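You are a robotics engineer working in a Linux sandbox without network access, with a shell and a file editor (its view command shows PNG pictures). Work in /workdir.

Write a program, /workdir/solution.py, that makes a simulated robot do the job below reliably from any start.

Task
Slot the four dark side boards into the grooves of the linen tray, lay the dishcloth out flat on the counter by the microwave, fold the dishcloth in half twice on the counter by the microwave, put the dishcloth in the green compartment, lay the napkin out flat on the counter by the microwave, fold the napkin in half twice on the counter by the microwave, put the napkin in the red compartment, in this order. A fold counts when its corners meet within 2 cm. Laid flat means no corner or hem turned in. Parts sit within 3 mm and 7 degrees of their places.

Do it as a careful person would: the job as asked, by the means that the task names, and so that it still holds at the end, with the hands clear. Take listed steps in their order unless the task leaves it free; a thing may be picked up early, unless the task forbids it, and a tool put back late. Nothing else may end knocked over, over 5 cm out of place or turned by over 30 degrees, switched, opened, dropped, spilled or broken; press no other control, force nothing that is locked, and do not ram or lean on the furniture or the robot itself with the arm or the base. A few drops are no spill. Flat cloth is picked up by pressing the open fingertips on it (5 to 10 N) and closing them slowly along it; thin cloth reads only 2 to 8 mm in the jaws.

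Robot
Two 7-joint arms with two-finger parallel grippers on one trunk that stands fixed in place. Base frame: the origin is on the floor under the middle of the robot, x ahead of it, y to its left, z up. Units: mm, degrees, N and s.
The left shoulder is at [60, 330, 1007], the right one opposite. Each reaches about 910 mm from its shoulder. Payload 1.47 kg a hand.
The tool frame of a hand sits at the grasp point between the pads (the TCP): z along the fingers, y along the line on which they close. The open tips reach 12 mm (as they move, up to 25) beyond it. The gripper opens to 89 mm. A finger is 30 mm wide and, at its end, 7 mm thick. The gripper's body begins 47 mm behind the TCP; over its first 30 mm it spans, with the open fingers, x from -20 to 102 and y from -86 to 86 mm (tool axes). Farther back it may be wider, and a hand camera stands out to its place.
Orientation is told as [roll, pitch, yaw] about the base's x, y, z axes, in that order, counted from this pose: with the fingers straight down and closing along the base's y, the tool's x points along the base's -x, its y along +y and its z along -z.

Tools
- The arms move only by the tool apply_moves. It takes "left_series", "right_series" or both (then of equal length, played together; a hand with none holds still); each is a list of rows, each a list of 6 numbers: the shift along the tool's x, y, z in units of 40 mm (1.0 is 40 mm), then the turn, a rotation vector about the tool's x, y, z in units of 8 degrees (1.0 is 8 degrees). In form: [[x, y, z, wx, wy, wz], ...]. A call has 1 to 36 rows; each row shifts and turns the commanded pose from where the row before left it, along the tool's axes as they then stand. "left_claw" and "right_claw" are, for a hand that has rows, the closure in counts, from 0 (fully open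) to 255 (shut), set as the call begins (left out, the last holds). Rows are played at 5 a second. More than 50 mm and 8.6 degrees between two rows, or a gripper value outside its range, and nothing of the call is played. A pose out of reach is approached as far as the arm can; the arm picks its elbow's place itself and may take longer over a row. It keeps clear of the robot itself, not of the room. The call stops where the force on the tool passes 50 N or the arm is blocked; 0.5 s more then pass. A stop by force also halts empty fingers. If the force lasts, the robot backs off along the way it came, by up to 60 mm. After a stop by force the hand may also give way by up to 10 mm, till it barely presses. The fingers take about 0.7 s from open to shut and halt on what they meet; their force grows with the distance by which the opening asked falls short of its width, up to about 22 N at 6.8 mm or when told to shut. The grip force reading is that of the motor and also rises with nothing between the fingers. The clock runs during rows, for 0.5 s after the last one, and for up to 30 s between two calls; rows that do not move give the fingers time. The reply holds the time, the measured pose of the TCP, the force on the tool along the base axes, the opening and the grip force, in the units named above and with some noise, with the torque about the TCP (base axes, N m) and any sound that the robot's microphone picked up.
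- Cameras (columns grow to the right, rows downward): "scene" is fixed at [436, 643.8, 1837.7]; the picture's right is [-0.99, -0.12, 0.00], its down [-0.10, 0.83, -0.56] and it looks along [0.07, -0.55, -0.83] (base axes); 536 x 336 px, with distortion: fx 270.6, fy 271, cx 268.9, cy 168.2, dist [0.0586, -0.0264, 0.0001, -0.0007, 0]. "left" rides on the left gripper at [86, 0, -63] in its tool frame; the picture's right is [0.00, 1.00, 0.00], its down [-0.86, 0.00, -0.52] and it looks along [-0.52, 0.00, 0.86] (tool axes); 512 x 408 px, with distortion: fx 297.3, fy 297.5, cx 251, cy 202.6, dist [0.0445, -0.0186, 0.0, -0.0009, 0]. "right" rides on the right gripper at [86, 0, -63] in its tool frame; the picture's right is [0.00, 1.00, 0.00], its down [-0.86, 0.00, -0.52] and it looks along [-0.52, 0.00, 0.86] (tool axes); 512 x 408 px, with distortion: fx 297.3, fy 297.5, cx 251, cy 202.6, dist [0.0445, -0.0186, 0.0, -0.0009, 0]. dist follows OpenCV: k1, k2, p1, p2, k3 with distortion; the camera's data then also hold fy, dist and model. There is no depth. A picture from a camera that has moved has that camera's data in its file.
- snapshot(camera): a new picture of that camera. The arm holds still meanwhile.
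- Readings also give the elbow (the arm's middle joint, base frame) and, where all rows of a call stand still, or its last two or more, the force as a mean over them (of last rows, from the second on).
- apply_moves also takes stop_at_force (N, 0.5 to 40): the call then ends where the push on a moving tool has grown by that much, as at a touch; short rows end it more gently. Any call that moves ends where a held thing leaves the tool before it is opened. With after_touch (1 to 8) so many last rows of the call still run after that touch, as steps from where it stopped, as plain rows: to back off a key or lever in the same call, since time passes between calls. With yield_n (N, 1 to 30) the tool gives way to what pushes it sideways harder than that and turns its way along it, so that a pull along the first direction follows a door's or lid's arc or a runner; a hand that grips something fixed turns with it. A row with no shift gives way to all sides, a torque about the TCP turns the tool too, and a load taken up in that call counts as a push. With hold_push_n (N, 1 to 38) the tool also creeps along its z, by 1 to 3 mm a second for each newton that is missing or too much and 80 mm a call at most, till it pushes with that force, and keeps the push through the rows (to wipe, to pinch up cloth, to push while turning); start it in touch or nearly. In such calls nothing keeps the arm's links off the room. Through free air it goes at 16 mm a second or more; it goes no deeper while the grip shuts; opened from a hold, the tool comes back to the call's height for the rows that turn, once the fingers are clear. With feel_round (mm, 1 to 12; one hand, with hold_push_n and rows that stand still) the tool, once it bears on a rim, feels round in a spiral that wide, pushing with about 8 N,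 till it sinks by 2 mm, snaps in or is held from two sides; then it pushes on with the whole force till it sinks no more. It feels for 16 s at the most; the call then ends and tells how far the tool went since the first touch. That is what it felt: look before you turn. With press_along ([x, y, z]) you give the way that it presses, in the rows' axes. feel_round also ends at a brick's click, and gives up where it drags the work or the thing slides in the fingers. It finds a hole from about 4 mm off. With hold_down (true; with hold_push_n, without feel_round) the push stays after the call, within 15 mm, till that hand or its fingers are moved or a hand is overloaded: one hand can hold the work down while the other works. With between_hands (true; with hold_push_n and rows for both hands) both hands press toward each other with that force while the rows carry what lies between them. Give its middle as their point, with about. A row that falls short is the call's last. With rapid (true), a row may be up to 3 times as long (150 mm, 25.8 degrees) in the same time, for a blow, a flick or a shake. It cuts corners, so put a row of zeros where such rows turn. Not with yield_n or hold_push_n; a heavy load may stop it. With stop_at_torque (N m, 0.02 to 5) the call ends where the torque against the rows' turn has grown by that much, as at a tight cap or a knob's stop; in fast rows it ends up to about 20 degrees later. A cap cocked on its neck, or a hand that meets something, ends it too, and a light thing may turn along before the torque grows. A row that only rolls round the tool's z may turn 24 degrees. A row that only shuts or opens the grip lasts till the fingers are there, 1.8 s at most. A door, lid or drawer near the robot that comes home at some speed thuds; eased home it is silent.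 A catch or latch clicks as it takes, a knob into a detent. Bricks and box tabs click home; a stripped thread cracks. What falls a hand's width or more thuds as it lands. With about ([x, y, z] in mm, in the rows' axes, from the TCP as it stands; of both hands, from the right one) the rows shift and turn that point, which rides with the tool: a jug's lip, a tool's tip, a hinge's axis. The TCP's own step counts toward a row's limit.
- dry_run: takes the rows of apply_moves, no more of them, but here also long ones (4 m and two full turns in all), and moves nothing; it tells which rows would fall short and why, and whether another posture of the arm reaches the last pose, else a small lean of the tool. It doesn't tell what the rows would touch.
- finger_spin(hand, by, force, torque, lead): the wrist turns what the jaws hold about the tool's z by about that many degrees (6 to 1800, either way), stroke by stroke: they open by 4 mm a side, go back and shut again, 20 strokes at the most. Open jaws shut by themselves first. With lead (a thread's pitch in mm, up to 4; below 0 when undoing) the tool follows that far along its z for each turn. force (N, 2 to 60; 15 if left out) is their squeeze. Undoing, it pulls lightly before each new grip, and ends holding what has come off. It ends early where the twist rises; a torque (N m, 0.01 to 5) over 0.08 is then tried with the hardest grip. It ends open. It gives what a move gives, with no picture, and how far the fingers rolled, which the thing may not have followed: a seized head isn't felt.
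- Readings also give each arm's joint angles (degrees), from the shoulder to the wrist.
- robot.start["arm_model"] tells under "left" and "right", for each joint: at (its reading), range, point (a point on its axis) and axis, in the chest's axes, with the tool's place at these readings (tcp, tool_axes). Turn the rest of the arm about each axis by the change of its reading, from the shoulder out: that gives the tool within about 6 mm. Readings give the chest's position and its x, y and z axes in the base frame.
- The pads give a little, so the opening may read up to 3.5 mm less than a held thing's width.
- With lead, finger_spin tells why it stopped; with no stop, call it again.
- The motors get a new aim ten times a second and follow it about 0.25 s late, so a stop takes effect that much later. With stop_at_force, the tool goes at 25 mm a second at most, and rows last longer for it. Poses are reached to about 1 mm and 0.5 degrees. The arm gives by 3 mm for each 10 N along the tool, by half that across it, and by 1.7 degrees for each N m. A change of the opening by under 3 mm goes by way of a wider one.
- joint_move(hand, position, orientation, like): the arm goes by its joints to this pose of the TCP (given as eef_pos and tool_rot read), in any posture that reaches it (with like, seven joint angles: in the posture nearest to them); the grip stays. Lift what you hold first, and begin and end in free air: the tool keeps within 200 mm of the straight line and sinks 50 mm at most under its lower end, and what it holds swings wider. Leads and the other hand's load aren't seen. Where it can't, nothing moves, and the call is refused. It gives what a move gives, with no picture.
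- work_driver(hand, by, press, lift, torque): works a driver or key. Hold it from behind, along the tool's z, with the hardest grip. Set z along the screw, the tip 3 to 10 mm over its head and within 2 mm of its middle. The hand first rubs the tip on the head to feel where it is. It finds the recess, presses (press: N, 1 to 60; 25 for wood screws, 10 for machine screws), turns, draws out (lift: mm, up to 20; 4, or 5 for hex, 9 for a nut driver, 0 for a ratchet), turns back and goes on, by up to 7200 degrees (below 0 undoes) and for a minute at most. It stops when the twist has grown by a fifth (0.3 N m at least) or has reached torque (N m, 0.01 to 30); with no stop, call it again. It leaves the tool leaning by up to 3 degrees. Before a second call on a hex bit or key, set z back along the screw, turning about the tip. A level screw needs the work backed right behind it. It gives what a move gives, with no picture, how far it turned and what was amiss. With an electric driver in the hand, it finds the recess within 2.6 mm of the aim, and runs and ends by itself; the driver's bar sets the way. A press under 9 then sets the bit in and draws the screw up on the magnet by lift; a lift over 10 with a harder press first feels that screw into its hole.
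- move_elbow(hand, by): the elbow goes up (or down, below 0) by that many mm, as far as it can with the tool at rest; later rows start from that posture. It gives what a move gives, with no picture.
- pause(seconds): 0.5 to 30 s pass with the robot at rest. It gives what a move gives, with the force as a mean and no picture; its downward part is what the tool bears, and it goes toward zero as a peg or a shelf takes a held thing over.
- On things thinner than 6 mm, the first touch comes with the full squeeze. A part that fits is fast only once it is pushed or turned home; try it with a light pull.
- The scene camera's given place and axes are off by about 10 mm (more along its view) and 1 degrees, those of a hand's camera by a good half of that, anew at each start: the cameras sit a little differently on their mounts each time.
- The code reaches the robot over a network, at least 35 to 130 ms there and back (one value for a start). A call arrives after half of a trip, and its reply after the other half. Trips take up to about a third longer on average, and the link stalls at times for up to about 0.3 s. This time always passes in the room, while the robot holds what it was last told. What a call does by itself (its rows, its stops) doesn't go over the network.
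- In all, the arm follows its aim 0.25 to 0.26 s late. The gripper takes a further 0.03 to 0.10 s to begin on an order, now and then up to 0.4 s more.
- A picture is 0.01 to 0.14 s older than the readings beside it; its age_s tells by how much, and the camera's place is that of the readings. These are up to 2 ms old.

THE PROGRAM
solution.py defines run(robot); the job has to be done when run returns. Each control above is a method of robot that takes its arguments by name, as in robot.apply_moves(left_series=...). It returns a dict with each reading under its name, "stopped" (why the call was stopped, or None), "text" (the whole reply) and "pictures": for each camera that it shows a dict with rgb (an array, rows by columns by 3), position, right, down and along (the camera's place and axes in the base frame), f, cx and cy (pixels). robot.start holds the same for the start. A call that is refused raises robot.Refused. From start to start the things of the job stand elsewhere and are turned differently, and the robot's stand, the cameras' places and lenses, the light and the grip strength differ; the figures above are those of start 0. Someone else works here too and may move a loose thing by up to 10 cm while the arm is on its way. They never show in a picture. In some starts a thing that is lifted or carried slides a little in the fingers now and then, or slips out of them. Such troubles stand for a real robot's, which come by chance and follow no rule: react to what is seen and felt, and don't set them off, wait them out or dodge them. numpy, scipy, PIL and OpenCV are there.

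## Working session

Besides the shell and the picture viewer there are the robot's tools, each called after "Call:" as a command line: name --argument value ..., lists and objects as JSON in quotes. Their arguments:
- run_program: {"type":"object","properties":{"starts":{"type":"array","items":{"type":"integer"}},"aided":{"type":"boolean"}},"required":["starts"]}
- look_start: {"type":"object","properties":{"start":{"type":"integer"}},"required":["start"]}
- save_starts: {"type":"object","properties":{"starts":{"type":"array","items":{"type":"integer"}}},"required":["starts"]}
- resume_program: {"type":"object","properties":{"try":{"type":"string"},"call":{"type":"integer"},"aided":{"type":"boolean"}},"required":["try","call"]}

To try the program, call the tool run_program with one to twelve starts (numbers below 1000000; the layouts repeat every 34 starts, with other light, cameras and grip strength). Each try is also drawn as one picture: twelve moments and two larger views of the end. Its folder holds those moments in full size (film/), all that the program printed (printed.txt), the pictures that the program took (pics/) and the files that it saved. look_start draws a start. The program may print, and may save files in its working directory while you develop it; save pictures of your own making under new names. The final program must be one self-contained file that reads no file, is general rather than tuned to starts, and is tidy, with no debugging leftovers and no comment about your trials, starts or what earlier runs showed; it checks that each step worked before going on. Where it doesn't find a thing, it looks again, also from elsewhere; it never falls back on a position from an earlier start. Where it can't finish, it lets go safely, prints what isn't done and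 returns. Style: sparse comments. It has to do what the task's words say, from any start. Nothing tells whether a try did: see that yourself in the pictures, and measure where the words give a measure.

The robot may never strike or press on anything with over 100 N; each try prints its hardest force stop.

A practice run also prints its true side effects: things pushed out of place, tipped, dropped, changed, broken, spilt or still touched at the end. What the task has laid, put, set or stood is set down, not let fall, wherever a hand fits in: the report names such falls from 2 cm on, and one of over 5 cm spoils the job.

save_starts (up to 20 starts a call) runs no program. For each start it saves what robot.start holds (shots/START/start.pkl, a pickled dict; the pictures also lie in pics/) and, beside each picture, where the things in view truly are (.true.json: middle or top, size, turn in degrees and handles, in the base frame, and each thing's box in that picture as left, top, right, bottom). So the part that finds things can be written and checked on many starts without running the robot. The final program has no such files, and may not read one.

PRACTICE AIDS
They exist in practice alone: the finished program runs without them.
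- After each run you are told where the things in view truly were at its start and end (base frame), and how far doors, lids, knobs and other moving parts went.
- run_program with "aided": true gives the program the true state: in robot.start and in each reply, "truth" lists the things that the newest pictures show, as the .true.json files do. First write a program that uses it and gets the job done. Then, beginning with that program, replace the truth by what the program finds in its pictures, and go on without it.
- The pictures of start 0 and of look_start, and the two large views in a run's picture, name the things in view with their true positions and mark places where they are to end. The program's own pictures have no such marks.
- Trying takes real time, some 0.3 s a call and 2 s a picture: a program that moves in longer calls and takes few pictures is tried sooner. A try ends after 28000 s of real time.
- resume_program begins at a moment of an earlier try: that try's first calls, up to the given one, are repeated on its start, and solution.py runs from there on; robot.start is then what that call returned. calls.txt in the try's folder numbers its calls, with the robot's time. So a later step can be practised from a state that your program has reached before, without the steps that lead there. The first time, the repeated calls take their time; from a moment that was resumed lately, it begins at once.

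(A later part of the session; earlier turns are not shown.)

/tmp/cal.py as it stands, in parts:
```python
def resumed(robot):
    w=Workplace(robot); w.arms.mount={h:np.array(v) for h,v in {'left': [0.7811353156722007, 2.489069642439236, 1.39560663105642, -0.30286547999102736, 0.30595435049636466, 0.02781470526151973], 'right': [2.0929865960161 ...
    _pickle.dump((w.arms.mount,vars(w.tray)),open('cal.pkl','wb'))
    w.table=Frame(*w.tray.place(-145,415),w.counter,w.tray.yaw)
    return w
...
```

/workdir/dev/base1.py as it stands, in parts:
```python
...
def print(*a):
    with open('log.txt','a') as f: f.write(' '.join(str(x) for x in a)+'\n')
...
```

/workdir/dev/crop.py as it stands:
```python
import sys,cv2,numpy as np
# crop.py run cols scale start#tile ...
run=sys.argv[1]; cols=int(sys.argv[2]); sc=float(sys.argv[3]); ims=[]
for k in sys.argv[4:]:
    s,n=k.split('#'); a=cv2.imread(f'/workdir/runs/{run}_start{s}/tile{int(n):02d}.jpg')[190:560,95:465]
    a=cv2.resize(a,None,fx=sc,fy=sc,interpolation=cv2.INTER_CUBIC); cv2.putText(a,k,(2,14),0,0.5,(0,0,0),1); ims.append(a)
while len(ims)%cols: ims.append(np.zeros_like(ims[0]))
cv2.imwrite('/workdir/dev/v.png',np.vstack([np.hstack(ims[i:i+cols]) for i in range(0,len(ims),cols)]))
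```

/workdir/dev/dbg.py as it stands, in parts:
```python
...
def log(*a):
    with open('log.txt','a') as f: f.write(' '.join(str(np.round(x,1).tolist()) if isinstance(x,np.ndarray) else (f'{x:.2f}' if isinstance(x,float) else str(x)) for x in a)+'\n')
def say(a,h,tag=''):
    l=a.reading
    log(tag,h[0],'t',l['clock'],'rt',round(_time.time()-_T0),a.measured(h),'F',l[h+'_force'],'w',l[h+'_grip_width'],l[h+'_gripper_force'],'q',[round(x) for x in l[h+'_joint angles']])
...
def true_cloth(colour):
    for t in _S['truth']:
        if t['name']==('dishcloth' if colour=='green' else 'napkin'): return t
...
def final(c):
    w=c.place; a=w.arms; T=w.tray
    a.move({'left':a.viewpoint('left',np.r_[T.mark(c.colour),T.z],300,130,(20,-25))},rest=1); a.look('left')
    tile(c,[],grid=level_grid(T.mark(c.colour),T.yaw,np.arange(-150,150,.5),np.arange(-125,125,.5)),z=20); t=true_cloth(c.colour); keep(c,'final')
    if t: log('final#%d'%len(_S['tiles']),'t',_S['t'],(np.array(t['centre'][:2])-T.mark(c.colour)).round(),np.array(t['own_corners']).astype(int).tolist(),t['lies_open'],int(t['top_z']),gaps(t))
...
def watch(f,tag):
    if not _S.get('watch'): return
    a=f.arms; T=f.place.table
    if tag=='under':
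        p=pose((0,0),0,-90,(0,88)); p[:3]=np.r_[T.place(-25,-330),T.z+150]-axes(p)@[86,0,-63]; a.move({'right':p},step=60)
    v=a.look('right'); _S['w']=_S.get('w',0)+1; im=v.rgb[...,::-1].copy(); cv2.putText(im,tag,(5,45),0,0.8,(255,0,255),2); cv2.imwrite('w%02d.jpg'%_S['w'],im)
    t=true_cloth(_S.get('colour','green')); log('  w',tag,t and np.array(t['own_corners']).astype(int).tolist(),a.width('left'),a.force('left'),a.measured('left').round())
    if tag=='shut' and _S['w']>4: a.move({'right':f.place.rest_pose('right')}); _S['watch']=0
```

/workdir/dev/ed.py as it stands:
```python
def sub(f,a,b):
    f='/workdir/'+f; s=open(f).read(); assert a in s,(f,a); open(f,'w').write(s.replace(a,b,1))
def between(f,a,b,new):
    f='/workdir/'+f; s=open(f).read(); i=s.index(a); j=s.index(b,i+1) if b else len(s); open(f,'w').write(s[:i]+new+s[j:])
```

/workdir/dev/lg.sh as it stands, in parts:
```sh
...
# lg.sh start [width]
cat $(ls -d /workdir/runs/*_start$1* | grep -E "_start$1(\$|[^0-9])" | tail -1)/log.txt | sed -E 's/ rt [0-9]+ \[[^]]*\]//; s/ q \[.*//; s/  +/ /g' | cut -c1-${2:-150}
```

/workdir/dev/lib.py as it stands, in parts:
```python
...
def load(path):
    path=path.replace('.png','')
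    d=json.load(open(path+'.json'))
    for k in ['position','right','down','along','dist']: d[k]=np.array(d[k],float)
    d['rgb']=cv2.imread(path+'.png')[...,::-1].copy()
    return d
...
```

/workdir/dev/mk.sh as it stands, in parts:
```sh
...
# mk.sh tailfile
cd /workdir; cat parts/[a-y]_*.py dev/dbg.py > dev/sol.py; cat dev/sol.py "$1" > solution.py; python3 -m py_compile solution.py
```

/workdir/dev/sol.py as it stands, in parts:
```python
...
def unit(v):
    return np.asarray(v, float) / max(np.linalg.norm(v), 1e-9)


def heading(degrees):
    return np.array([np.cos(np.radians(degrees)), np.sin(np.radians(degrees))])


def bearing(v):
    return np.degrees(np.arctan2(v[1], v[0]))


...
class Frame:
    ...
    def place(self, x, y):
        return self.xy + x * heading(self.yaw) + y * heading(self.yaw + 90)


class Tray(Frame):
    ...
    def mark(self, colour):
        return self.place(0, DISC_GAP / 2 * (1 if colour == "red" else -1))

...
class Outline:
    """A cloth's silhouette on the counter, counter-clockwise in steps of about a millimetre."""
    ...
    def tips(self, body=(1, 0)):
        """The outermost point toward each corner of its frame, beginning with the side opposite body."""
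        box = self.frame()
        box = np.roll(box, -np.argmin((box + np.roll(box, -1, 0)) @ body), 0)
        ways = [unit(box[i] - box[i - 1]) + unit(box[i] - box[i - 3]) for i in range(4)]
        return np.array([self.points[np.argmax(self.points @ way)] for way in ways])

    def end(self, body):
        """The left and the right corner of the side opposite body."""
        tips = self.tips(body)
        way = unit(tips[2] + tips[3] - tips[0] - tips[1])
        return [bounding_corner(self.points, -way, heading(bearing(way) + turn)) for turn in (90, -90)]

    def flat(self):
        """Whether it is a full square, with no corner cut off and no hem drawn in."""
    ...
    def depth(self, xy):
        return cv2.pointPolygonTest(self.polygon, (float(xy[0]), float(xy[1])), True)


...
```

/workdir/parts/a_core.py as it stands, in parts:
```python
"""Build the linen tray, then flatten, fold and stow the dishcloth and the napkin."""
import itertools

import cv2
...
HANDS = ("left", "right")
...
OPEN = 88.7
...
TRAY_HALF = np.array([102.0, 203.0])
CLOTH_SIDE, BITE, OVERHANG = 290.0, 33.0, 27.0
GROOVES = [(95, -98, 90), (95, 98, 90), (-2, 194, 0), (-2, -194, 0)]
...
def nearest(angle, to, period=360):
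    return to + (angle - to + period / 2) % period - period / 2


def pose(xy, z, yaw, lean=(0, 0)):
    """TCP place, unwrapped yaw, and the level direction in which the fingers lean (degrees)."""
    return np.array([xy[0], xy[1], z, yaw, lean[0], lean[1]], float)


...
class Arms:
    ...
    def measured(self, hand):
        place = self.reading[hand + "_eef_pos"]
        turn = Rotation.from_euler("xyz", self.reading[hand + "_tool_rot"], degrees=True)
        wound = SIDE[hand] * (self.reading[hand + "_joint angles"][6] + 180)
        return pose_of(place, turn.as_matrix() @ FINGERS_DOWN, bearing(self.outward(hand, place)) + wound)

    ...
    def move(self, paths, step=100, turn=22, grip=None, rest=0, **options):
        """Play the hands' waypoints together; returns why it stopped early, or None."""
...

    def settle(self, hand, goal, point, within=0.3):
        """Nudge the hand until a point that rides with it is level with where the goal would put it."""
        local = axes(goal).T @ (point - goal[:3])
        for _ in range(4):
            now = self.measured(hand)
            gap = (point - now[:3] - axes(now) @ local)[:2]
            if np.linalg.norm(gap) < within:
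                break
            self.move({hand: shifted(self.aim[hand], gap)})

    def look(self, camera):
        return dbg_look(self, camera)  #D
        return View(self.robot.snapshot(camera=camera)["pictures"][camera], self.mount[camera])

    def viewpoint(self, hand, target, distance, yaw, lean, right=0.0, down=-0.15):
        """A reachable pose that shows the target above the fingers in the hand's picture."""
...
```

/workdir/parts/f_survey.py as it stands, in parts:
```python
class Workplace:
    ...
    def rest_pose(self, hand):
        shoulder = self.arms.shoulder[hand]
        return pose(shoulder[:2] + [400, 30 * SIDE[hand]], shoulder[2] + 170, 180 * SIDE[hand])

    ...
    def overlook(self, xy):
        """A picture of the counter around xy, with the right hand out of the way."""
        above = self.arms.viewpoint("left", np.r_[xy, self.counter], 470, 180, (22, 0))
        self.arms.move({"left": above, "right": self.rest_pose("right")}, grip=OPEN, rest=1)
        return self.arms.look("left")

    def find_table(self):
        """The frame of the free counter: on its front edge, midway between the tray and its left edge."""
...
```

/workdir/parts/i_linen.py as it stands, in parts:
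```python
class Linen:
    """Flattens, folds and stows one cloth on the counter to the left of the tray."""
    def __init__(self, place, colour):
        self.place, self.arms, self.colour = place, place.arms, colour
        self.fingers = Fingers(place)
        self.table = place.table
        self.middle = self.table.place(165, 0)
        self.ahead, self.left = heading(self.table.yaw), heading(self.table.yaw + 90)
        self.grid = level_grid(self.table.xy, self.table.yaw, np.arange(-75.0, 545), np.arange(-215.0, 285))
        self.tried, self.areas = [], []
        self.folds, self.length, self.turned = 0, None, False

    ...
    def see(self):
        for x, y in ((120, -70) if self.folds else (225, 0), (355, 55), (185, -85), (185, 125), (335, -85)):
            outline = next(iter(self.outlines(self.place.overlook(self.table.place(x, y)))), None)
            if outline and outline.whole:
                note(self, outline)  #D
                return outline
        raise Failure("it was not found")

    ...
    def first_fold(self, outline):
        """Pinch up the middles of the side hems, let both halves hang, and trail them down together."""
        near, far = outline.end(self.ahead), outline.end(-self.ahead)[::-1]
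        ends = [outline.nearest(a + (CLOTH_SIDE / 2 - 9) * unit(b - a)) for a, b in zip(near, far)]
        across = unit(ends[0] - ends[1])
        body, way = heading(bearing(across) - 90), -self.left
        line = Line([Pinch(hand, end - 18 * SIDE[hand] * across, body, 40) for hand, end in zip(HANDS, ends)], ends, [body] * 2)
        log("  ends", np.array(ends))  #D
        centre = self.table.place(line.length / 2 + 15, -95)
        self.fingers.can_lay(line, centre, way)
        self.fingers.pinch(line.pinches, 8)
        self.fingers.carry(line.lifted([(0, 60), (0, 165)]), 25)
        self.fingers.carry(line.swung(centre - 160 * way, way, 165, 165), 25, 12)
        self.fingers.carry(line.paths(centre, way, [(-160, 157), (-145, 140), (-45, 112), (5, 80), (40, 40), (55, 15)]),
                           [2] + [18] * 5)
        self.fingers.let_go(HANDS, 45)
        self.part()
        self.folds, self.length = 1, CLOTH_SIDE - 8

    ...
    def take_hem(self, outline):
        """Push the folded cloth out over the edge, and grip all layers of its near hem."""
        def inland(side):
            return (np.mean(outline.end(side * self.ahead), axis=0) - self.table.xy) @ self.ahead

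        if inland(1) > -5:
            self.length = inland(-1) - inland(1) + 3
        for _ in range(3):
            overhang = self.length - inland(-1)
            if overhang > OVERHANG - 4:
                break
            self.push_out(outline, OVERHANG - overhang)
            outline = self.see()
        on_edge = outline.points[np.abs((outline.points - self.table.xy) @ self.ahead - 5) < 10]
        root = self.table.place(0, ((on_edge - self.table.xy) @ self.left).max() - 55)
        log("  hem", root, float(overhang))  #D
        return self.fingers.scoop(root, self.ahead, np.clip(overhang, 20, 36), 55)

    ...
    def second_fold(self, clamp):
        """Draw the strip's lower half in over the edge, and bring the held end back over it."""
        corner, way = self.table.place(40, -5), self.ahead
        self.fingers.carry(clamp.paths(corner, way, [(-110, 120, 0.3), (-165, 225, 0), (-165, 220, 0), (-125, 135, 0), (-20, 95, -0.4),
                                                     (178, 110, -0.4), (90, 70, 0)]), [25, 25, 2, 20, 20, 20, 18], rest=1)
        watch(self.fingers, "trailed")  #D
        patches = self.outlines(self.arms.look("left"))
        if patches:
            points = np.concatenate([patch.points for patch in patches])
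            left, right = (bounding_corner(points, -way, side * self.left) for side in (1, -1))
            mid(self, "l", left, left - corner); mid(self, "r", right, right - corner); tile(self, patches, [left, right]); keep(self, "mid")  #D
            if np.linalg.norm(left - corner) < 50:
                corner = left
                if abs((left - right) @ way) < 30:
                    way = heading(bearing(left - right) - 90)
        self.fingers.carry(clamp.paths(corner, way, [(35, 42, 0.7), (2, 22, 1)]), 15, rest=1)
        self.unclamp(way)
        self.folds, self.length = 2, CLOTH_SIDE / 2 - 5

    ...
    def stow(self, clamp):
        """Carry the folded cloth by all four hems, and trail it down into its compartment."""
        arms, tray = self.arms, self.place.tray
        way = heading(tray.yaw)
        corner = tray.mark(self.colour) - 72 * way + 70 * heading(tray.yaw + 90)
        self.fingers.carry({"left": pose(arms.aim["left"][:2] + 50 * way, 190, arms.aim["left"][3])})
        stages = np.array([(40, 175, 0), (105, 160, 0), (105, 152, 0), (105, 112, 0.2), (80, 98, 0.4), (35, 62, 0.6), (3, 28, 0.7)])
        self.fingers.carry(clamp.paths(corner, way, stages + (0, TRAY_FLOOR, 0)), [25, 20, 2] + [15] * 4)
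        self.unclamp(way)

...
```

View /workdir/dev/v.png

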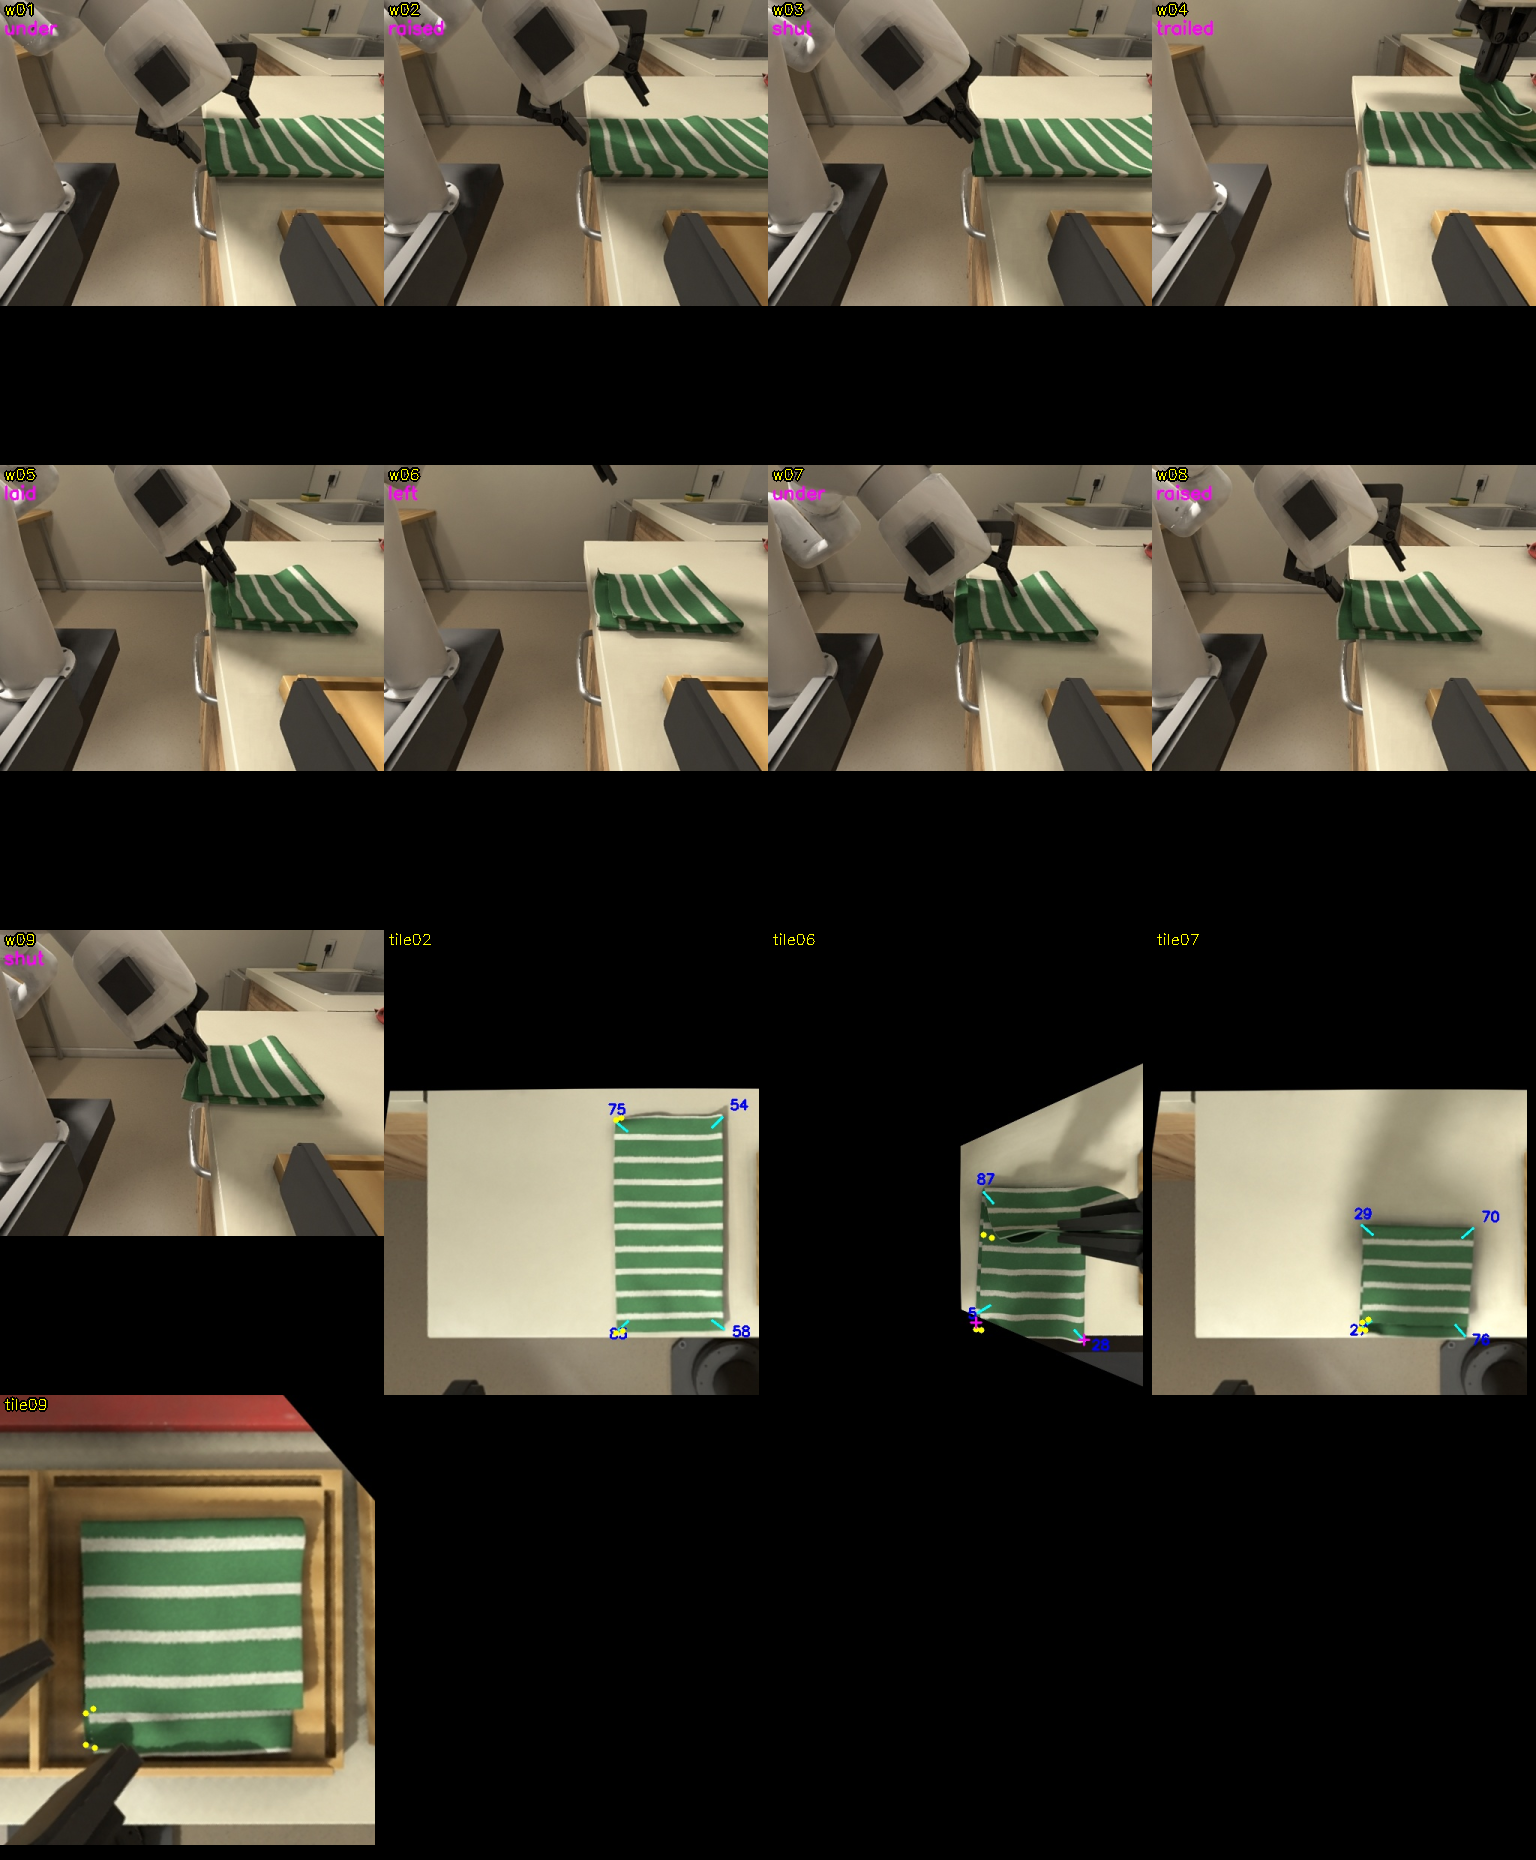

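```bash
cd /workdir && grep -h -E "SHORT|STOP|MISHAP" runs/037_start*/log.txt runs/038*/log.txt runs/039*/log.txt | sed -E 's/ rt [0-9]+//; s/F \[[^]]*\] w [0-9.]+ [0-9.]+//' | cut -c1-200 | head -50
```

```text
MISHAP out of reach
MISHAP out of reach
MISHAP out of reach
MISHAP out of reach
MISHAP out of reach
MISHAP out of reach
MISHAP out of reach
MISHAP out of reach
MISHAP out of reach
STOP 208.90 stopped in row 5 (right hand): the arm was blocked (forearm on something outside); the commanded pose is now the measured one
MISHAP stopped in row 5 (right hand): the arm was blocked (forearm on something outside); the commanded pose is now the measured one
STOP 224.30 stopped in row 4 (right hand): the arm was blocked (forearm on something outside); the commanded pose is now the measured one
MISHAP stopped in row 4 (right hand): the arm was blocked (forearm on something outside); the commanded pose is now the measured one
STOP 240.70 stopped in row 4 (right hand): the arm was blocked (forearm on something outside); the commanded pose is now the measured one
MISHAP stopped in row 4 (right hand): the arm was blocked (forearm on something outside); the commanded pose is now the measured one
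MISHAP the pinch came up empty
SHORT [321.0, 308.0, 1042.0, -253.0, 8.0, 6.0] r t 127.70 [337.1, 308.9, 1040.0, -253.0, 9.3, 7.3]  q [65, 42, 8, 47, -12, 81, 144]
MISHAP out of reach
MISHAP out of reach
MISHAP out of reach
MISHAP out of reach
MISHAP out of reach
MISHAP out of reach
MISHAP out of reach
MISHAP out of reach
MISHAP out of reach
MISHAP out of reach
MISHAP out of reach
MISHAP out of reach
MISHAP out of reach
MISHAP out of reach
MISHAP out of reach
MISHAP out of reach
MISHAP out of reach
MISHAP out of reach
MISHAP out of reach
MISHAP out of reach
MISHAP out of reach
MISHAP out of reach
MISHAP out of reach
MISHAP out of reach
SHORT [460.0, -360.0, 1177.0, -180.0, 0.0, 0.0] r t 163.80 [451.8, -365.0, 1172.4, -180.3, 0.3, 0.5]  q [-7, -13, 1, 97, 1, 96, -5]
MISHAP out of reach
MISHAP out of reach
MISHAP out of reach
SHORT [483.0, 174.0, 1109.0, -69.0, -12.0, 30.0] r t 208.50 [473.1, 169.3, 1109.8, -69.0, -11.5, 29.6]  q [21, 28, 29, 68, 16, 74, -68]
MISHAP out of reach
SHORT [460.0, -360.0, 1177.0, -180.0, 0.0, 0.0] r t 214.90 [458.3, -361.7, 1166.4, -180.1, -0.1, 0.3]  q [-13, -12, 7, 97, 2, 95, -6]
MISHAP out of reach
MISHAP out of reachgrep: runs/038*/log.txt: No such file or directory
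```

```bash
cd /workdir && cat dev/pol.py dev/mock.py; cat > dev/flatstat.py <<'E'
import sys,glob,pickle,numpy as np
sys.path.insert(0,'/workdir/dev')
import sol; from sol import *
L=[]; sol.log=lambda *a:L.append(a)
for run in sys.argv[1:]:
  for f in sorted(glob.glob(f'/workdir/runs/{run}_start*/k*.pkl')):
    k=pickle.load(open(f,'rb'))
    if k['kind']!='see' or k['extra'] is None: continue
    o=Outline(k['extra'],True)
    if o.area<66000: continue
    L.clear(); ok=o.flat(); t=k['truth']; c=np.array(t['own_corners'])
    print(f.split('/')[-2][4:],k['colour'][0],'#%d'%k['tile'],int(ok),int(o.area),L[0][1].astype(int),L[0][2].astype(int),'dent %d blunt %d'%(L[0][4],L[0][6]),'open',t['lies_open'],'in',[int(o.depth(p)) for p in c],'z',(c[:,2]-911).astype(int),int(t['top_z']-911))
E
python3 dev/flatstat.py 037
```

```text
# pol.py run starts tiles : what the policy would do now
import sys; sys.path.insert(0,'/workdir/dev')
from mock import *
for s in sys.argv[2].split(','):
  for f in sorted(glob.glob(f'/workdir/runs/{sys.argv[1]}_start{s}/k*.pkl')):
    k=pickle.load(open(f,'rb'))
    if k['kind']!='see' or str(k['tile']) not in sys.argv[3].split(','): continue
    R,w=setup(); t=k['tray']; w.table=Frame(*t['xy'],910,t['yaw']); w.tray=Tray(*w.table.place(145,-415),926,t['yaw']); c=Linen(w,k['colour']); o=Outline(k['extra'],True)
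    if o.flat(): print(f'{s}#{k["tile"]} flat',c.in_place(o)); continue
    tc=np.array(k['truth']['own_corners'])[:,:2]
    def name(d):
        e=np.linalg.norm(tc-d.xy,axis=1); return '%d(%d)'%(e.argmin(),e.min())
    for worth,act,det in sorted(c.options(o),key=lambda x:-x[0]):
        if act(*det): print(f'{s}#{k["tile"]}',act.__name__,'%.2f'%worth,[name(d) if hasattr(d,'xy') else int(d) for d in det]); break
import sys,os,pickle,glob; sys.path.insert(0,'/workdir/dev'); os.makedirs('/tmp/mock',exist_ok=True); os.chdir('/tmp/mock'); os.system('rm -f /tmp/mock/*')
import sol; from sol import *
from lib import load
class Robot:
    class Refused(Exception): pass
    def __init__(s):
        s.start=pickle.load(open('/workdir/shots/3/start.pkl','rb')); s.r=dict(s.start); s.t=0; s.arms=None
        s.P={h:np.array(s.start[h+'_eef_pos']) for h in HANDS}; s.R={h:Rotation.from_euler('xyz',s.start[h+'_tool_rot'],degrees=True).as_matrix()@FINGERS_DOWN for h in HANDS}; s.yaw={}
    def apply_moves(s,**k):
        r=dict(s.r); a=s.arms
        for h in HANDS:
            s.yaw.setdefault(h,a.aim[h][3]); worst=0
            for row in k.get(h+'_series',[]):
                row=np.array(row); m=3 if k.get('rapid') else 1
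                assert np.linalg.norm(row[:3])*40<=50*m+.01 and np.linalg.norm(row[3:])*8<=8.6*m+.01,row
                s.P[h]=s.P[h]+s.R[h]@row[:3]*40; s.R[h]=s.R[h]@Rotation.from_rotvec(row[3:]*8,degrees=True).as_matrix()
                p=pose_of(s.P[h],s.R[h],s.yaw[h]); s.yaw[h]=p[3]; w=SIDE[h]*(p[3]-bearing(a.outward(h,p)))
                if (a.span(h,p)>ARM_SPAN+8 or abs(w-180)>175) and not worst: print('  reach',h,p.round(),round(a.span(h,p)),round(w)); worst=1
                r[h+'_joint angles']=[0]*6+[w-180]
            if h+'_claw' in k: r[h+'_grip_width']=max(3,OPEN*(1-k[h+'_claw']/255))
            r[h+'_eef_pos']=s.P[h].tolist(); r[h+'_tool_rot']=Rotation.from_matrix(s.R[h]@FINGERS_DOWN).as_euler('xyz',degrees=True).tolist()
            r[h+'_force']=[0,0,max(0,936-s.P[h][2])*1.3]
        s.t+=0.5+0.2*max(len(k.get(h+'_series',[])) for h in HANDS); r['clock']=s.t; r['stopped']=None; s.r=r; return r
    def snapshot(s,camera): return dict(pictures={camera:s.pic},truth=[])
def setup(off=(50,50)):
    R=Robot(); w=Workplace(R); R.arms=w.arms; w.tray=Tray(505+off[0],-145+off[1],926,0); w.counter=910; w.table=Frame(*w.tray.place(-145,415),910,0); w.arms.move({h:w.rest_pose(h) for h in HANDS}); return R,w
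def rect(c,yaw,a,b):
    k=[c+x*a/2*heading(yaw)+y*b/2*heading(yaw+90) for x,y in((-1,-1),(1,-1),(1,1),(-1,1))]
    return Outline(np.concatenate([np.linspace(k[i-1],k[i],int(np.linalg.norm(k[i]-k[i-1])),endpoint=False) for i in range(4)]),True)
if __name__=='__main__':
  for off in ((0,0),(50,50),(0,100),(-50,-50),(-50,50)):
    R,w=setup(off); c=Linen(w,'green'); T=w.tray; print(off)
    R.pic=load(sorted(glob.glob('/workdir/runs/033_start3/pics/*left.png'))[-1]); c.see()
    o=rect(c.middle,0,284,284)
    for worth,act,det in c.options(o):
        if worth>0.3:
            ok=act(*det); print(' ',act.__name__,[(d.xy-T.xy).round().tolist() for d in det[:2]],det[2],ok,w.arms.aim['right'].round() if ok else ''); c.see()
    c.drag(o.corners[0],1,1)
    F=w.table; seq=iter([o,rect(F.place(160,-78),0,286,144),rect(F.place(118,-78),0,286,144),rect(F.place(112,-78),3,144,144),rect(F.place(47,-78),3,144,144)])
    c.see=lambda: next(seq); c.outlines=lambda h:[]; sol.judge=lambda c,o:True; c.put_away(); c.recover()
  os.system('grep -E "MISHAP|SHORT" log.txt | cut -c1-100 | head')
start0 g #3 1 75347 [272 274 272 259] [267 272] dent 4 blunt 6 open 0.98 in [-6, -3, -5, -5] z [12  2  0  0] 15
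start1 g #7 1 74304 [269 277 268 255] [270 265] dent 4 blunt 4 open 0.96 in [-2, -3, -3, -4] z [19  0  0  5] 19
start1 r #16 0 76917 [286 287 258 255] [268 274] dent 9 blunt 12 open 0.93 in [-5, 4, -3, -6] z [0 9 0 0] 18
start1 r #18 0 79280 [286 286 270 259] [281 269] dent 3 blunt 14 open 0.95 in [-7, 3, -4, -2] z [ 0 11  0  0] 14
start1 r #19 0 79254 [285 287 269 257] [280 268] dent 5 blunt 12 open 0.95 in [-7, 4, -1, 0] z [ 0 11  0  8] 17
start1 r #20 0 81602 [279 290 285 254] [269 284] dent 2 blunt 11 open 0.96 in [-5, 1, -4, 0] z [ 0 10  0  1] 17
start1 r #22 0 78970 [287 285 267 243] [272 268] dent 4 blunt 11 open 0.95 in [-7, 1, -3, 2] z [ 0 12  4  0] 14
start1 r #24 0 76760 [264 275 282 261] [271 269] dent 3 blunt 9 open 0.92 in [-1, 0, -5, 0] z [ 0 13  1  0] 23
start14 g #9 1 74259 [274 277 274 257] [268 273] dent 4 blunt 5 open 0.96 in [0, 1, -5, -5] z [13  5  0  1] 14
start22 g #3 1 75804 [274 276 278 263] [270 275] dent 12 blunt 3 open 0.97 in [-5, -3, -4, -2] z [8 1 0 0] 14
start22 r #12 0 74530 [286 287 279 228] [268 271] dent 35 blunt 9 open 0.89 in [-6, -2, -4, -4] z [0 7 0 0] 24
start22 r #14 1 80110 [282 284 287 252] [279 273] dent 3 blunt 5 open 0.96 in [-2, 0, -4, -4] z [ 0 13  0  0] 13
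start3 g #4 1 74757 [266 274 273 268] [268 273] dent 10 blunt 5 open 0.97 in [-4, -3, -4, -4] z [8 0 0 0] 13
start33 g #3 1 75387 [267 277 271 265] [268 272] dent 15 blunt 5 open 0.97 in [0, -2, -4, -3] z [18  0  0  0] 18
start5 g #5 1 73404 [273 275 265 261] [267 270] dent 4 blunt 2 open 0.95 in [-4, -4, -5, -6] z [0 0 0 2] 13
start9 g #3 1 73291 [259 273 277 251] [266 264] dent 2 blunt 6 open 0.94 in [1, -3, -6, -4] z [24  1  0  1] 24
```

```bash
cd /workdir && python3 dev/crop.py 037 4 1.0 1#16 1#18 1#20 1#22 22#14 0#3 1#7 9#3; grep -B4 -m1 "forearm on" runs/037_start*/log.txt | cut -c1-220
```

```text
runs/037_start1/log.txt-shut l t 184.20 rt 698 [532.4, 386.1, 935.9, 269.3, 0.3, 0.2] F [0.1, -0.4, 6.1] w 2.20 22.00 q [-33, 3, 27, 119, -2, 58, 84]
runs/037_start1/log.txt-shut r t 184.20 rt 698 [531.4, 152.5, 936.2, -90.9, 0.3, 0.5] F [0.0, 1.7, 8.2] w 2.10 18.60 q [17, 63, 71, 53, -57, 92, -23]
runs/037_start1/log.txt-see#8 t 202.10 37574 [[656, 320, 930], [656, 316, 911], [386, 220, 912], [391, 223, 920]] 0.50 930 GAP2 9 19
runs/037_start1/log.txt-  folded? [139.0, 288.0] 0.94
runs/037_start1/log.txt:STOP 208.90 stopped in row 5 (right hand): the arm was blocked (forearm on something outside); the commanded pose is now the measured one
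```

View /workdir/dev/v.png

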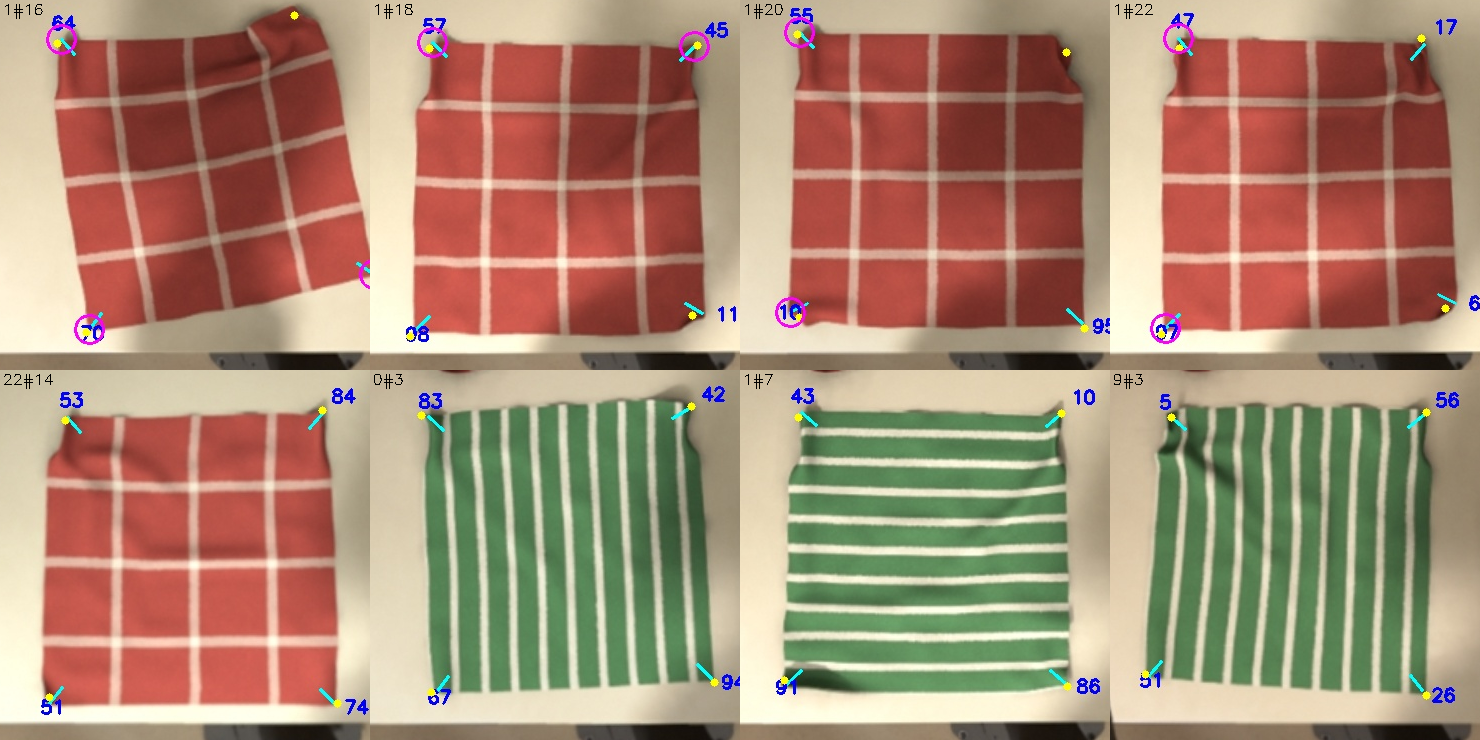

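```bash
cd /workdir && cat > /tmp/sz.py <<'E'
import sys,glob,pickle,numpy as np
sys.path.insert(0,'/workdir/dev')
import sol; from sol import *
for f in sorted(glob.glob(f'/workdir/runs/03[5-7]_start*/k*.pkl')):
    k=pickle.load(open(f,'rb'))
    if k['kind']!='see' or k['extra'] is None: continue
    o=Outline(k['extra'],True)
    if o.area<72000: continue
    c=np.array(k['truth']['own_corners']); d=np.linalg.norm(c-np.roll(c,1,0),axis=1)
    t=o.tips(); w=unit(t[2]+t[3]-t[0]-t[1]); v=heading(bearing(w)+90); P=o.points-o.centre
    print(f.split('/')[-2][4:],k['colour'][0],k['tile'],np.sort(d).round(),'mid extents',np.ptp((P@w)[abs(P@v)<30]).round(),np.ptp((P@v)[abs(P@w)<30]).round(), round(np.sqrt(o.area)))
E
python3 /tmp/sz.py; grep -h -E "^shut r" runs/037_start*/log.txt | sed -E 's/.*rt [0-9]+ //; s/F .* q/q/' | awk 'NR%2' | head -24
```

```text
start3 g 3 [266. 280. 281. 286.] mid extents 278.0 280.0 275
start0 g 4 [269. 270. 280. 284.] mid extents 278.0 273.0 271
start0 g 5 [263. 280. 281. 285.] mid extents 280.0 276.0 274
start0 g 6 [264. 274. 281. 283.] mid extents 278.0 278.0 273
start0 g 8 [267. 281. 282. 285.] mid extents 274.0 276.0 273
start1 g 7 [268. 269. 277. 279.] mid extents 274.0 275.0 269
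start1 g 9 [264. 266. 279. 280.] mid extents 275.0 276.0 271
start1 g 10 [269. 271. 279. 279.] mid extents 277.0 276.0 272
start1 g 11 [266. 268. 280. 281.] mid extents 277.0 275.0 272
start14 g 4 [242. 249. 271. 286.] mid extents 275.0 277.0 268
start14 g 5 [257. 264. 272. 278.] mid extents 277.0 280.0 274
start14 g 7 [266. 269. 277. 285.] mid extents 278.0 279.0 275
start14 g 8 [268. 273. 278. 283.] mid extents 281.0 279.0 276
start14 g 9 [271. 271. 278. 283.] mid extents 279.0 277.0 273
start14 g 10 [267. 276. 279. 282.] mid extents 281.0 279.0 274
start33 g 7 [262. 272. 280. 281.] mid extents 278.0 275.0 272
start33 g 9 [262. 273. 276. 280.] mid extents 276.0 278.0 273
start5 g 5 [269. 277. 279. 285.] mid extents 277.0 277.0 273
start5 g 9 [269. 275. 277. 277.] mid extents 280.0 275.0 273
start5 g 11 [258. 273. 280. 282.] mid extents 277.0 277.0 271
start0 g 3 [270. 277. 277. 283.] mid extents 281.0 276.0 274
start1 g 7 [263. 264. 273. 283.] mid extents 277.0 278.0 273
start1 r 16 [239. 276. 290. 296.] mid extents 275.0 284.0 277
start1 r 18 [268. 270. 283. 289.] mid extents 287.0 285.0 282
start1 r 19 [263. 268. 280. 284.] mid extents 288.0 284.0 282
start1 r 20 [270. 277. 283. 285.] mid extents 293.0 290.0 286
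start1 r 22 [242. 271. 285. 287.] mid extents 287.0 288.0 281
start1 r 24 [251. 267. 281. 286.] mid extents 285.0 281.0 277
start14 g 9 [259. 271. 277. 285.] mid extents 277.0 277.0 273
start22 g 3 [270. 278. 281. 284.] mid extents 282.0 277.0 275
start22 r 12 [227. 287. 293. 297.] mid extents 272.0 282.0 273
start22 r 14 [257. 278. 288. 293.] mid extents 286.0 289.0 283
start3 g 4 [268. 277. 277. 281.] mid extents 278.0 277.0 273
start33 g 3 [268. 269. 275. 284.] mid extents 281.0 277.0 275
start5 g 5 [266. 273. 280. 285.] mid extents 279.0 274.0 271
start9 g 3 [256. 259. 283. 283.] mid extents 278.0 273.0 271
[619.5, 188.7, 938.9, -170.6, 18.5, 5.4] q [49, 54, -8, 46, -3, 63, 37]
[422.7, 395.5, 938.9, -255.8, -7.2, 37.8] q [58, 59, -1, 45, 34, 51, 118]
[484.6, 134.8, 935.8, -167.3, -0.2, 2.5] q [23, 36, 34, 78, -19, 70, 45]
[531.4, 152.5, 936.2, -90.9, 0.3, 0.5] q [17, 63, 71, 53, -57, 92, -23]
[459.3, 131.3, 939.8, -82.2, -2.8, 32.5] q [-23, 76, 95, 106, -68, 59, -17]
[418.1, 345.6, 938.7, -264.9, 0.3, 20.0] q [-107, -58, 147, 46, 41, 68, 131]
[642.6, 163.6, 938.7, -180.1, 20.7, 2.9] q [-122, -58, 145, 47, 19, 63, 36]
[424.8, 370.1, 939.1, -267.4, 0.6, 26.3] q [-109, -59, 150, 44, 44, 62, 132]
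[417.1, 375.7, 939.5, -268.9, 1.6, 26.5] q [-107, -59, 148, 46, 44, 60, 134]
[408.5, 162.8, 935.6, -182.1, 0.6, 2.8] q [-99, -29, 146, 89, 19, 65, 45]
[321.0, 307.8, 932.2, -252.7, 6.3, 2.6] q [64, 45, 9, 59, -12, 72, 146]
[364.7, 100.3, 935.6, -270.2, 2.6, 0.1] q [16, 15, 44, 108, -15, 60, 156]
[617.5, 188.3, 938.3, -169.7, 18.3, 5.8] q [57, 56, -27, 48, 15, 62, 29]
[454.3, 124.9, 940.6, -69.6, -9.3, 30.9] q [162, -42, -108, 106, -15, 43, -59]
[405.1, 165.6, 935.7, -293.2, 1.4, -0.1] q [65, 28, -13, 86, 5, 66, 165]
[419.8, 136.5, 935.8, -269.7, 2.5, 0.1] q [24, 28, 36, 91, -20, 66, 155]
[450.5, 132.1, 939.7, -68.0, -10.2, 30.5] q [3, 25, 44, 104, 17, 44, -81]
[583.7, 201.8, 939.3, -91.4, 0.6, 18.5] q [37, 54, 11, 46, 4, 67, -48]
[531.3, 245.4, 939.0, -88.3, -0.1, 17.4] q [33, 56, 34, 48, -18, 68, -37]
[582.4, 320.4, 939.4, -128.4, 21.6, 29.6] q [43, 59, 16, 48, -16, 37, 6]
[616.7, 191.7, 938.7, -172.6, 17.2, 5.6] q [48, 56, -7, 44, -2, 65, 38]
```

```bash
cd /workdir && cat > /tmp/e.py <<'E'
import sys; sys.path.insert(0,'/workdir/dev')
from ed import *
sub('parts/a_core.py','import itertools\n','import contextlib\nimport itertools\n')
sub('parts/a_core.py','    def settle(self','''    def untwist(self, hand):
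        """Bring an elbow that has wandered sideways back over the arm."""
        joints = self.reading[hand + "_joint angles"]
        if abs(joints[2]) > 30:
            with contextlib.suppress(self.robot.Refused):
                self.reading = self.robot.joint_move(
                    hand=hand, position=self.reading[hand + "_eef_pos"], orientation=self.reading[hand + "_tool_rot"],
                    like=[0, 0, 0, 90, 0, 90, joints[6]])
                self.aim[hand] = self.measured(hand)
            say(self, hand, "untwisted %s" % [round(q) for q in joints])  #D

    def settle(self''')
sub('parts/f_survey.py','''grip=OPEN, rest=1)
        return self.arms.look("left")''','''grip=OPEN, rest=1)
        for hand in HANDS:
            self.arms.untwist(hand)
        return self.arms.look("left")''')
f='parts/i_linen.py'
sub(f,'self.folds, self.length, self.turned = 0, None, False','self.folds, self.side, self.length, self.turned = 0, None, None, False')
sub(f,'''        ends = [outline.nearest(a + (CLOTH_SIDE / 2 - 9) * unit(b - a)) for a, b in zip(near, far)]''','''        self.side = np.sqrt(outline.area) + 11
        ends = [outline.nearest(a + (self.side / 2 - 8) * unit(b - a)) for a, b in zip(near, far)]''')
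sub(f,'line.length / 2 + 15, -95','line.length / 2 - 16, -95')
sub(f,'self.folds, self.length = 1, CLOTH_SIDE - 8','self.folds, self.length = 1, self.side - 5')
sub(f,'''            if overhang > OVERHANG - 4:''','''            if overhang > (OVERHANG - 6 if self.folds == 2 else 14):''')
sub(f,'np.clip(overhang, 20, 36), 55)','np.clip(overhang, 14, 36), 55)')
sub('parts/a_core.py','290.0, 33.0, 27.0','290.0, 33.0, 32.0')
sub(f,'self.table.place(40, -5), self.ahead','self.table.place(30, -5), self.ahead')
sub(f,'(178, 110, -0.4), (90, 70, 0)]','(self.side - 100, 110, -0.4), (80, 65, -0.4)]')
sub(f,'self.folds, self.length = 2, CLOTH_SIDE / 2 - 5','self.folds, self.length = 2, self.side / 2 - 5')
sub(f,'corner = tray.mark(self.colour) - 72 * way','corner = tray.mark(self.colour) - 62 * way')
sub('dev/dbg.py',"    if tag=='shut' and _S['w']>4: a.move({'right':f.place.rest_pose('right')}); _S['watch']=0","    if tag=='shut' and _S['w']>4: a.move({'right':f.place.rest_pose('right')})")
E
python3 /tmp/e.py; cat > dev/t_e15.py <<'E'
def trial(robot):
    _S['watch']=1; w=resumed(robot); c=Linen(w,'green'); a=w.arms; F=c.fingers; o=c.see()
    far=o.end(-c.ahead)[::-1]; outs=[unit(c.ahead+s*1.5*c.left) for s in (1,-1)]
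    def close(tag):
        for i,k in enumerate(far):
            a.move({'left':a.viewpoint('left',np.r_[k-20*outs[i],910],150,180,(45,0),0,-0.2)},grip=OPEN,rest=1); v=a.look('left')
            cv2.imwrite(f'c{i}{tag}.jpg',v.rgb[:290,70:440,::-1])
        t=true_cloth('green'); log(tag,np.array(t['own_corners']).astype(int).tolist(),t['lies_open'],t['top_z'])
    close('a')
    for k,out in zip(far,outs):
        yaw=nearest(bearing(out)+45,180,90); p=[pose(k+d*out,z,yaw) for d,z in ((-70,50),(-70,3),(35,3),(35,50))]
        F.move({'left':p[:2]},step=[70,20],grip=22); say(a,'left','down'); F.move({'left':p[2:]},step=[10,30])
    close('b')
    for k,out in zip(far,outs):
        yaw=nearest(bearing(out),180,180); p=[pose(k+d*out,z,yaw) for d,z in ((-50,50),(-50,4),(-8,4),(-8,-3),(-8,50))]
        F.move({'left':p[:4]},step=[70,20,10,4],grip=0,rest=3); say(a,'left','press'); F.move({'left':p[4]},step=30)
    close('c')
    c.first_fold(c.see())
    c.second_fold(c.take_hem(c.see())); c.stow(c.take_hem(c.see())); final(c)
E
sed -i 's/    def snapshot(s,camera)/    def joint_move(s,**k): return s.r\n    def snapshot(s,camera)/' dev/mock.py
dev/mk.sh dev/t_cloth.py; python3 dev/mock.py | grep -v spread; dev/res.sh dev/t_e15.py 037_start33
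```

```text
(0, 0)
(50, 50)
(0, 100)
(-50, -50)
(-50, 50)
```

Call:
resume_program --try "037_start33" --call 59 --aided true

```text
start 33: the program ran to its end; ended at 203 s after 83 calls; force stops 0; side effects: none; picture: runs/041_start33/film.png
truly, at the start (base frame, mm): side board middle [516.0, -280.0, 942.0], turned 2.0 degrees; side board middle [517.0, -314.0, 942.0], turned 2.0 degrees; side board middle [518.0, -348.0, 942.0], turned 2.0 degrees; side board middle [520.0, -382.0, 942.0], turned 2.0 degrees; dishcloth middle [631.0, 250.0, 929.0], its own corners [[591.0, 343.0, 929.0], [698.0, 279.0, 911.0], [693.0, 246.0, 920.0], [516.0, 271.0, 911.0]], 26% lying open; counter by the microwave top [630.0, 350.0, 910.0], turned -90.0 degrees; green compartment top [502.0, -142.0, 926.0], turned -90.0 degrees; napkin middle [775.0, 493.0, 933.0], its own corners [[786.0, 469.0, 911.0], [751.0, 388.0, 913.0], [796.0, 424.0, 911.0], [776.0, 577.0, 911.0]], 20% lying open; red compartment top [502.0, 52.0, 926.0], turned -90.0 degrees; linen tray middle [505.0, -45.0, 933.0], turned -90.0 degrees
truly, at the end (base frame, mm): side board middle [516.0, -280.0, 942.0], turned 2.0 degrees; side board middle [517.0, -314.0, 942.0], turned 2.0 degrees; side board middle [518.0, -348.0, 942.0], turned 2.0 degrees; side board middle [520.0, -382.0, 942.0], turned 2.0 degrees; dishcloth middle [399.0, 303.0, 914.0], its own corners [[337.0, 379.0, 901.0], [335.0, 375.0, 902.0], [338.0, 371.0, 906.0], [340.0, 358.0, 897.0]], 26% lying open; counter by the microwave top [630.0, 350.0, 910.0], turned -90.0 degrees; green compartment top [502.0, -142.0, 926.0], turned -90.0 degrees; napkin middle [775.0, 493.0, 933.0], its own corners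 [[786.0, 469.0, 911.0], [751.0, 388.0, 913.0], [796.0, 424.0, 911.0], [776.0, 577.0, 911.0]], 20% lying open; red compartment top [502.0, 52.0, 926.0], turned -90.0 degrees; slotted rack middle [518.0, -331.0, 918.0], turned -88.0 degrees; cheddar strip middle [457.0, -472.0, 920.0], turned -2.0 degrees; cheddar strip middle [553.0, -472.0, 920.0], turned 2.0 degrees; ham strip middle [457.0, -544.0, 921.0], turned -2.0 degrees; ham strip middle [553.0, -544.0, 921.0], turned 2.0 degrees; filling tray middle [505.0, -580.0, 914.0], turned -90.0 degrees; tomato slice middle [457.0, -616.0, 921.0], turned -2.0 degrees
truly, parts that move: microwave timer dial turns from 0 (shut) to 300 (open) degrees: 0 at the start, 0 to 0 on the way, 0 at the end; microwave door turns from 0 (shut) to 100 (open) degrees: 0 at the start, 0 to 0 on the way, 0 at the end; microwave power dial turns from 0 (shut) to 180 (open) degrees: 180 at the start, 180 to 180 on the way, 180 at the end; left cabinet drawer slides from 0 (shut) to 475 (open) mm: 0 at the start, 0 to 0 on the way, 0 at the end
```

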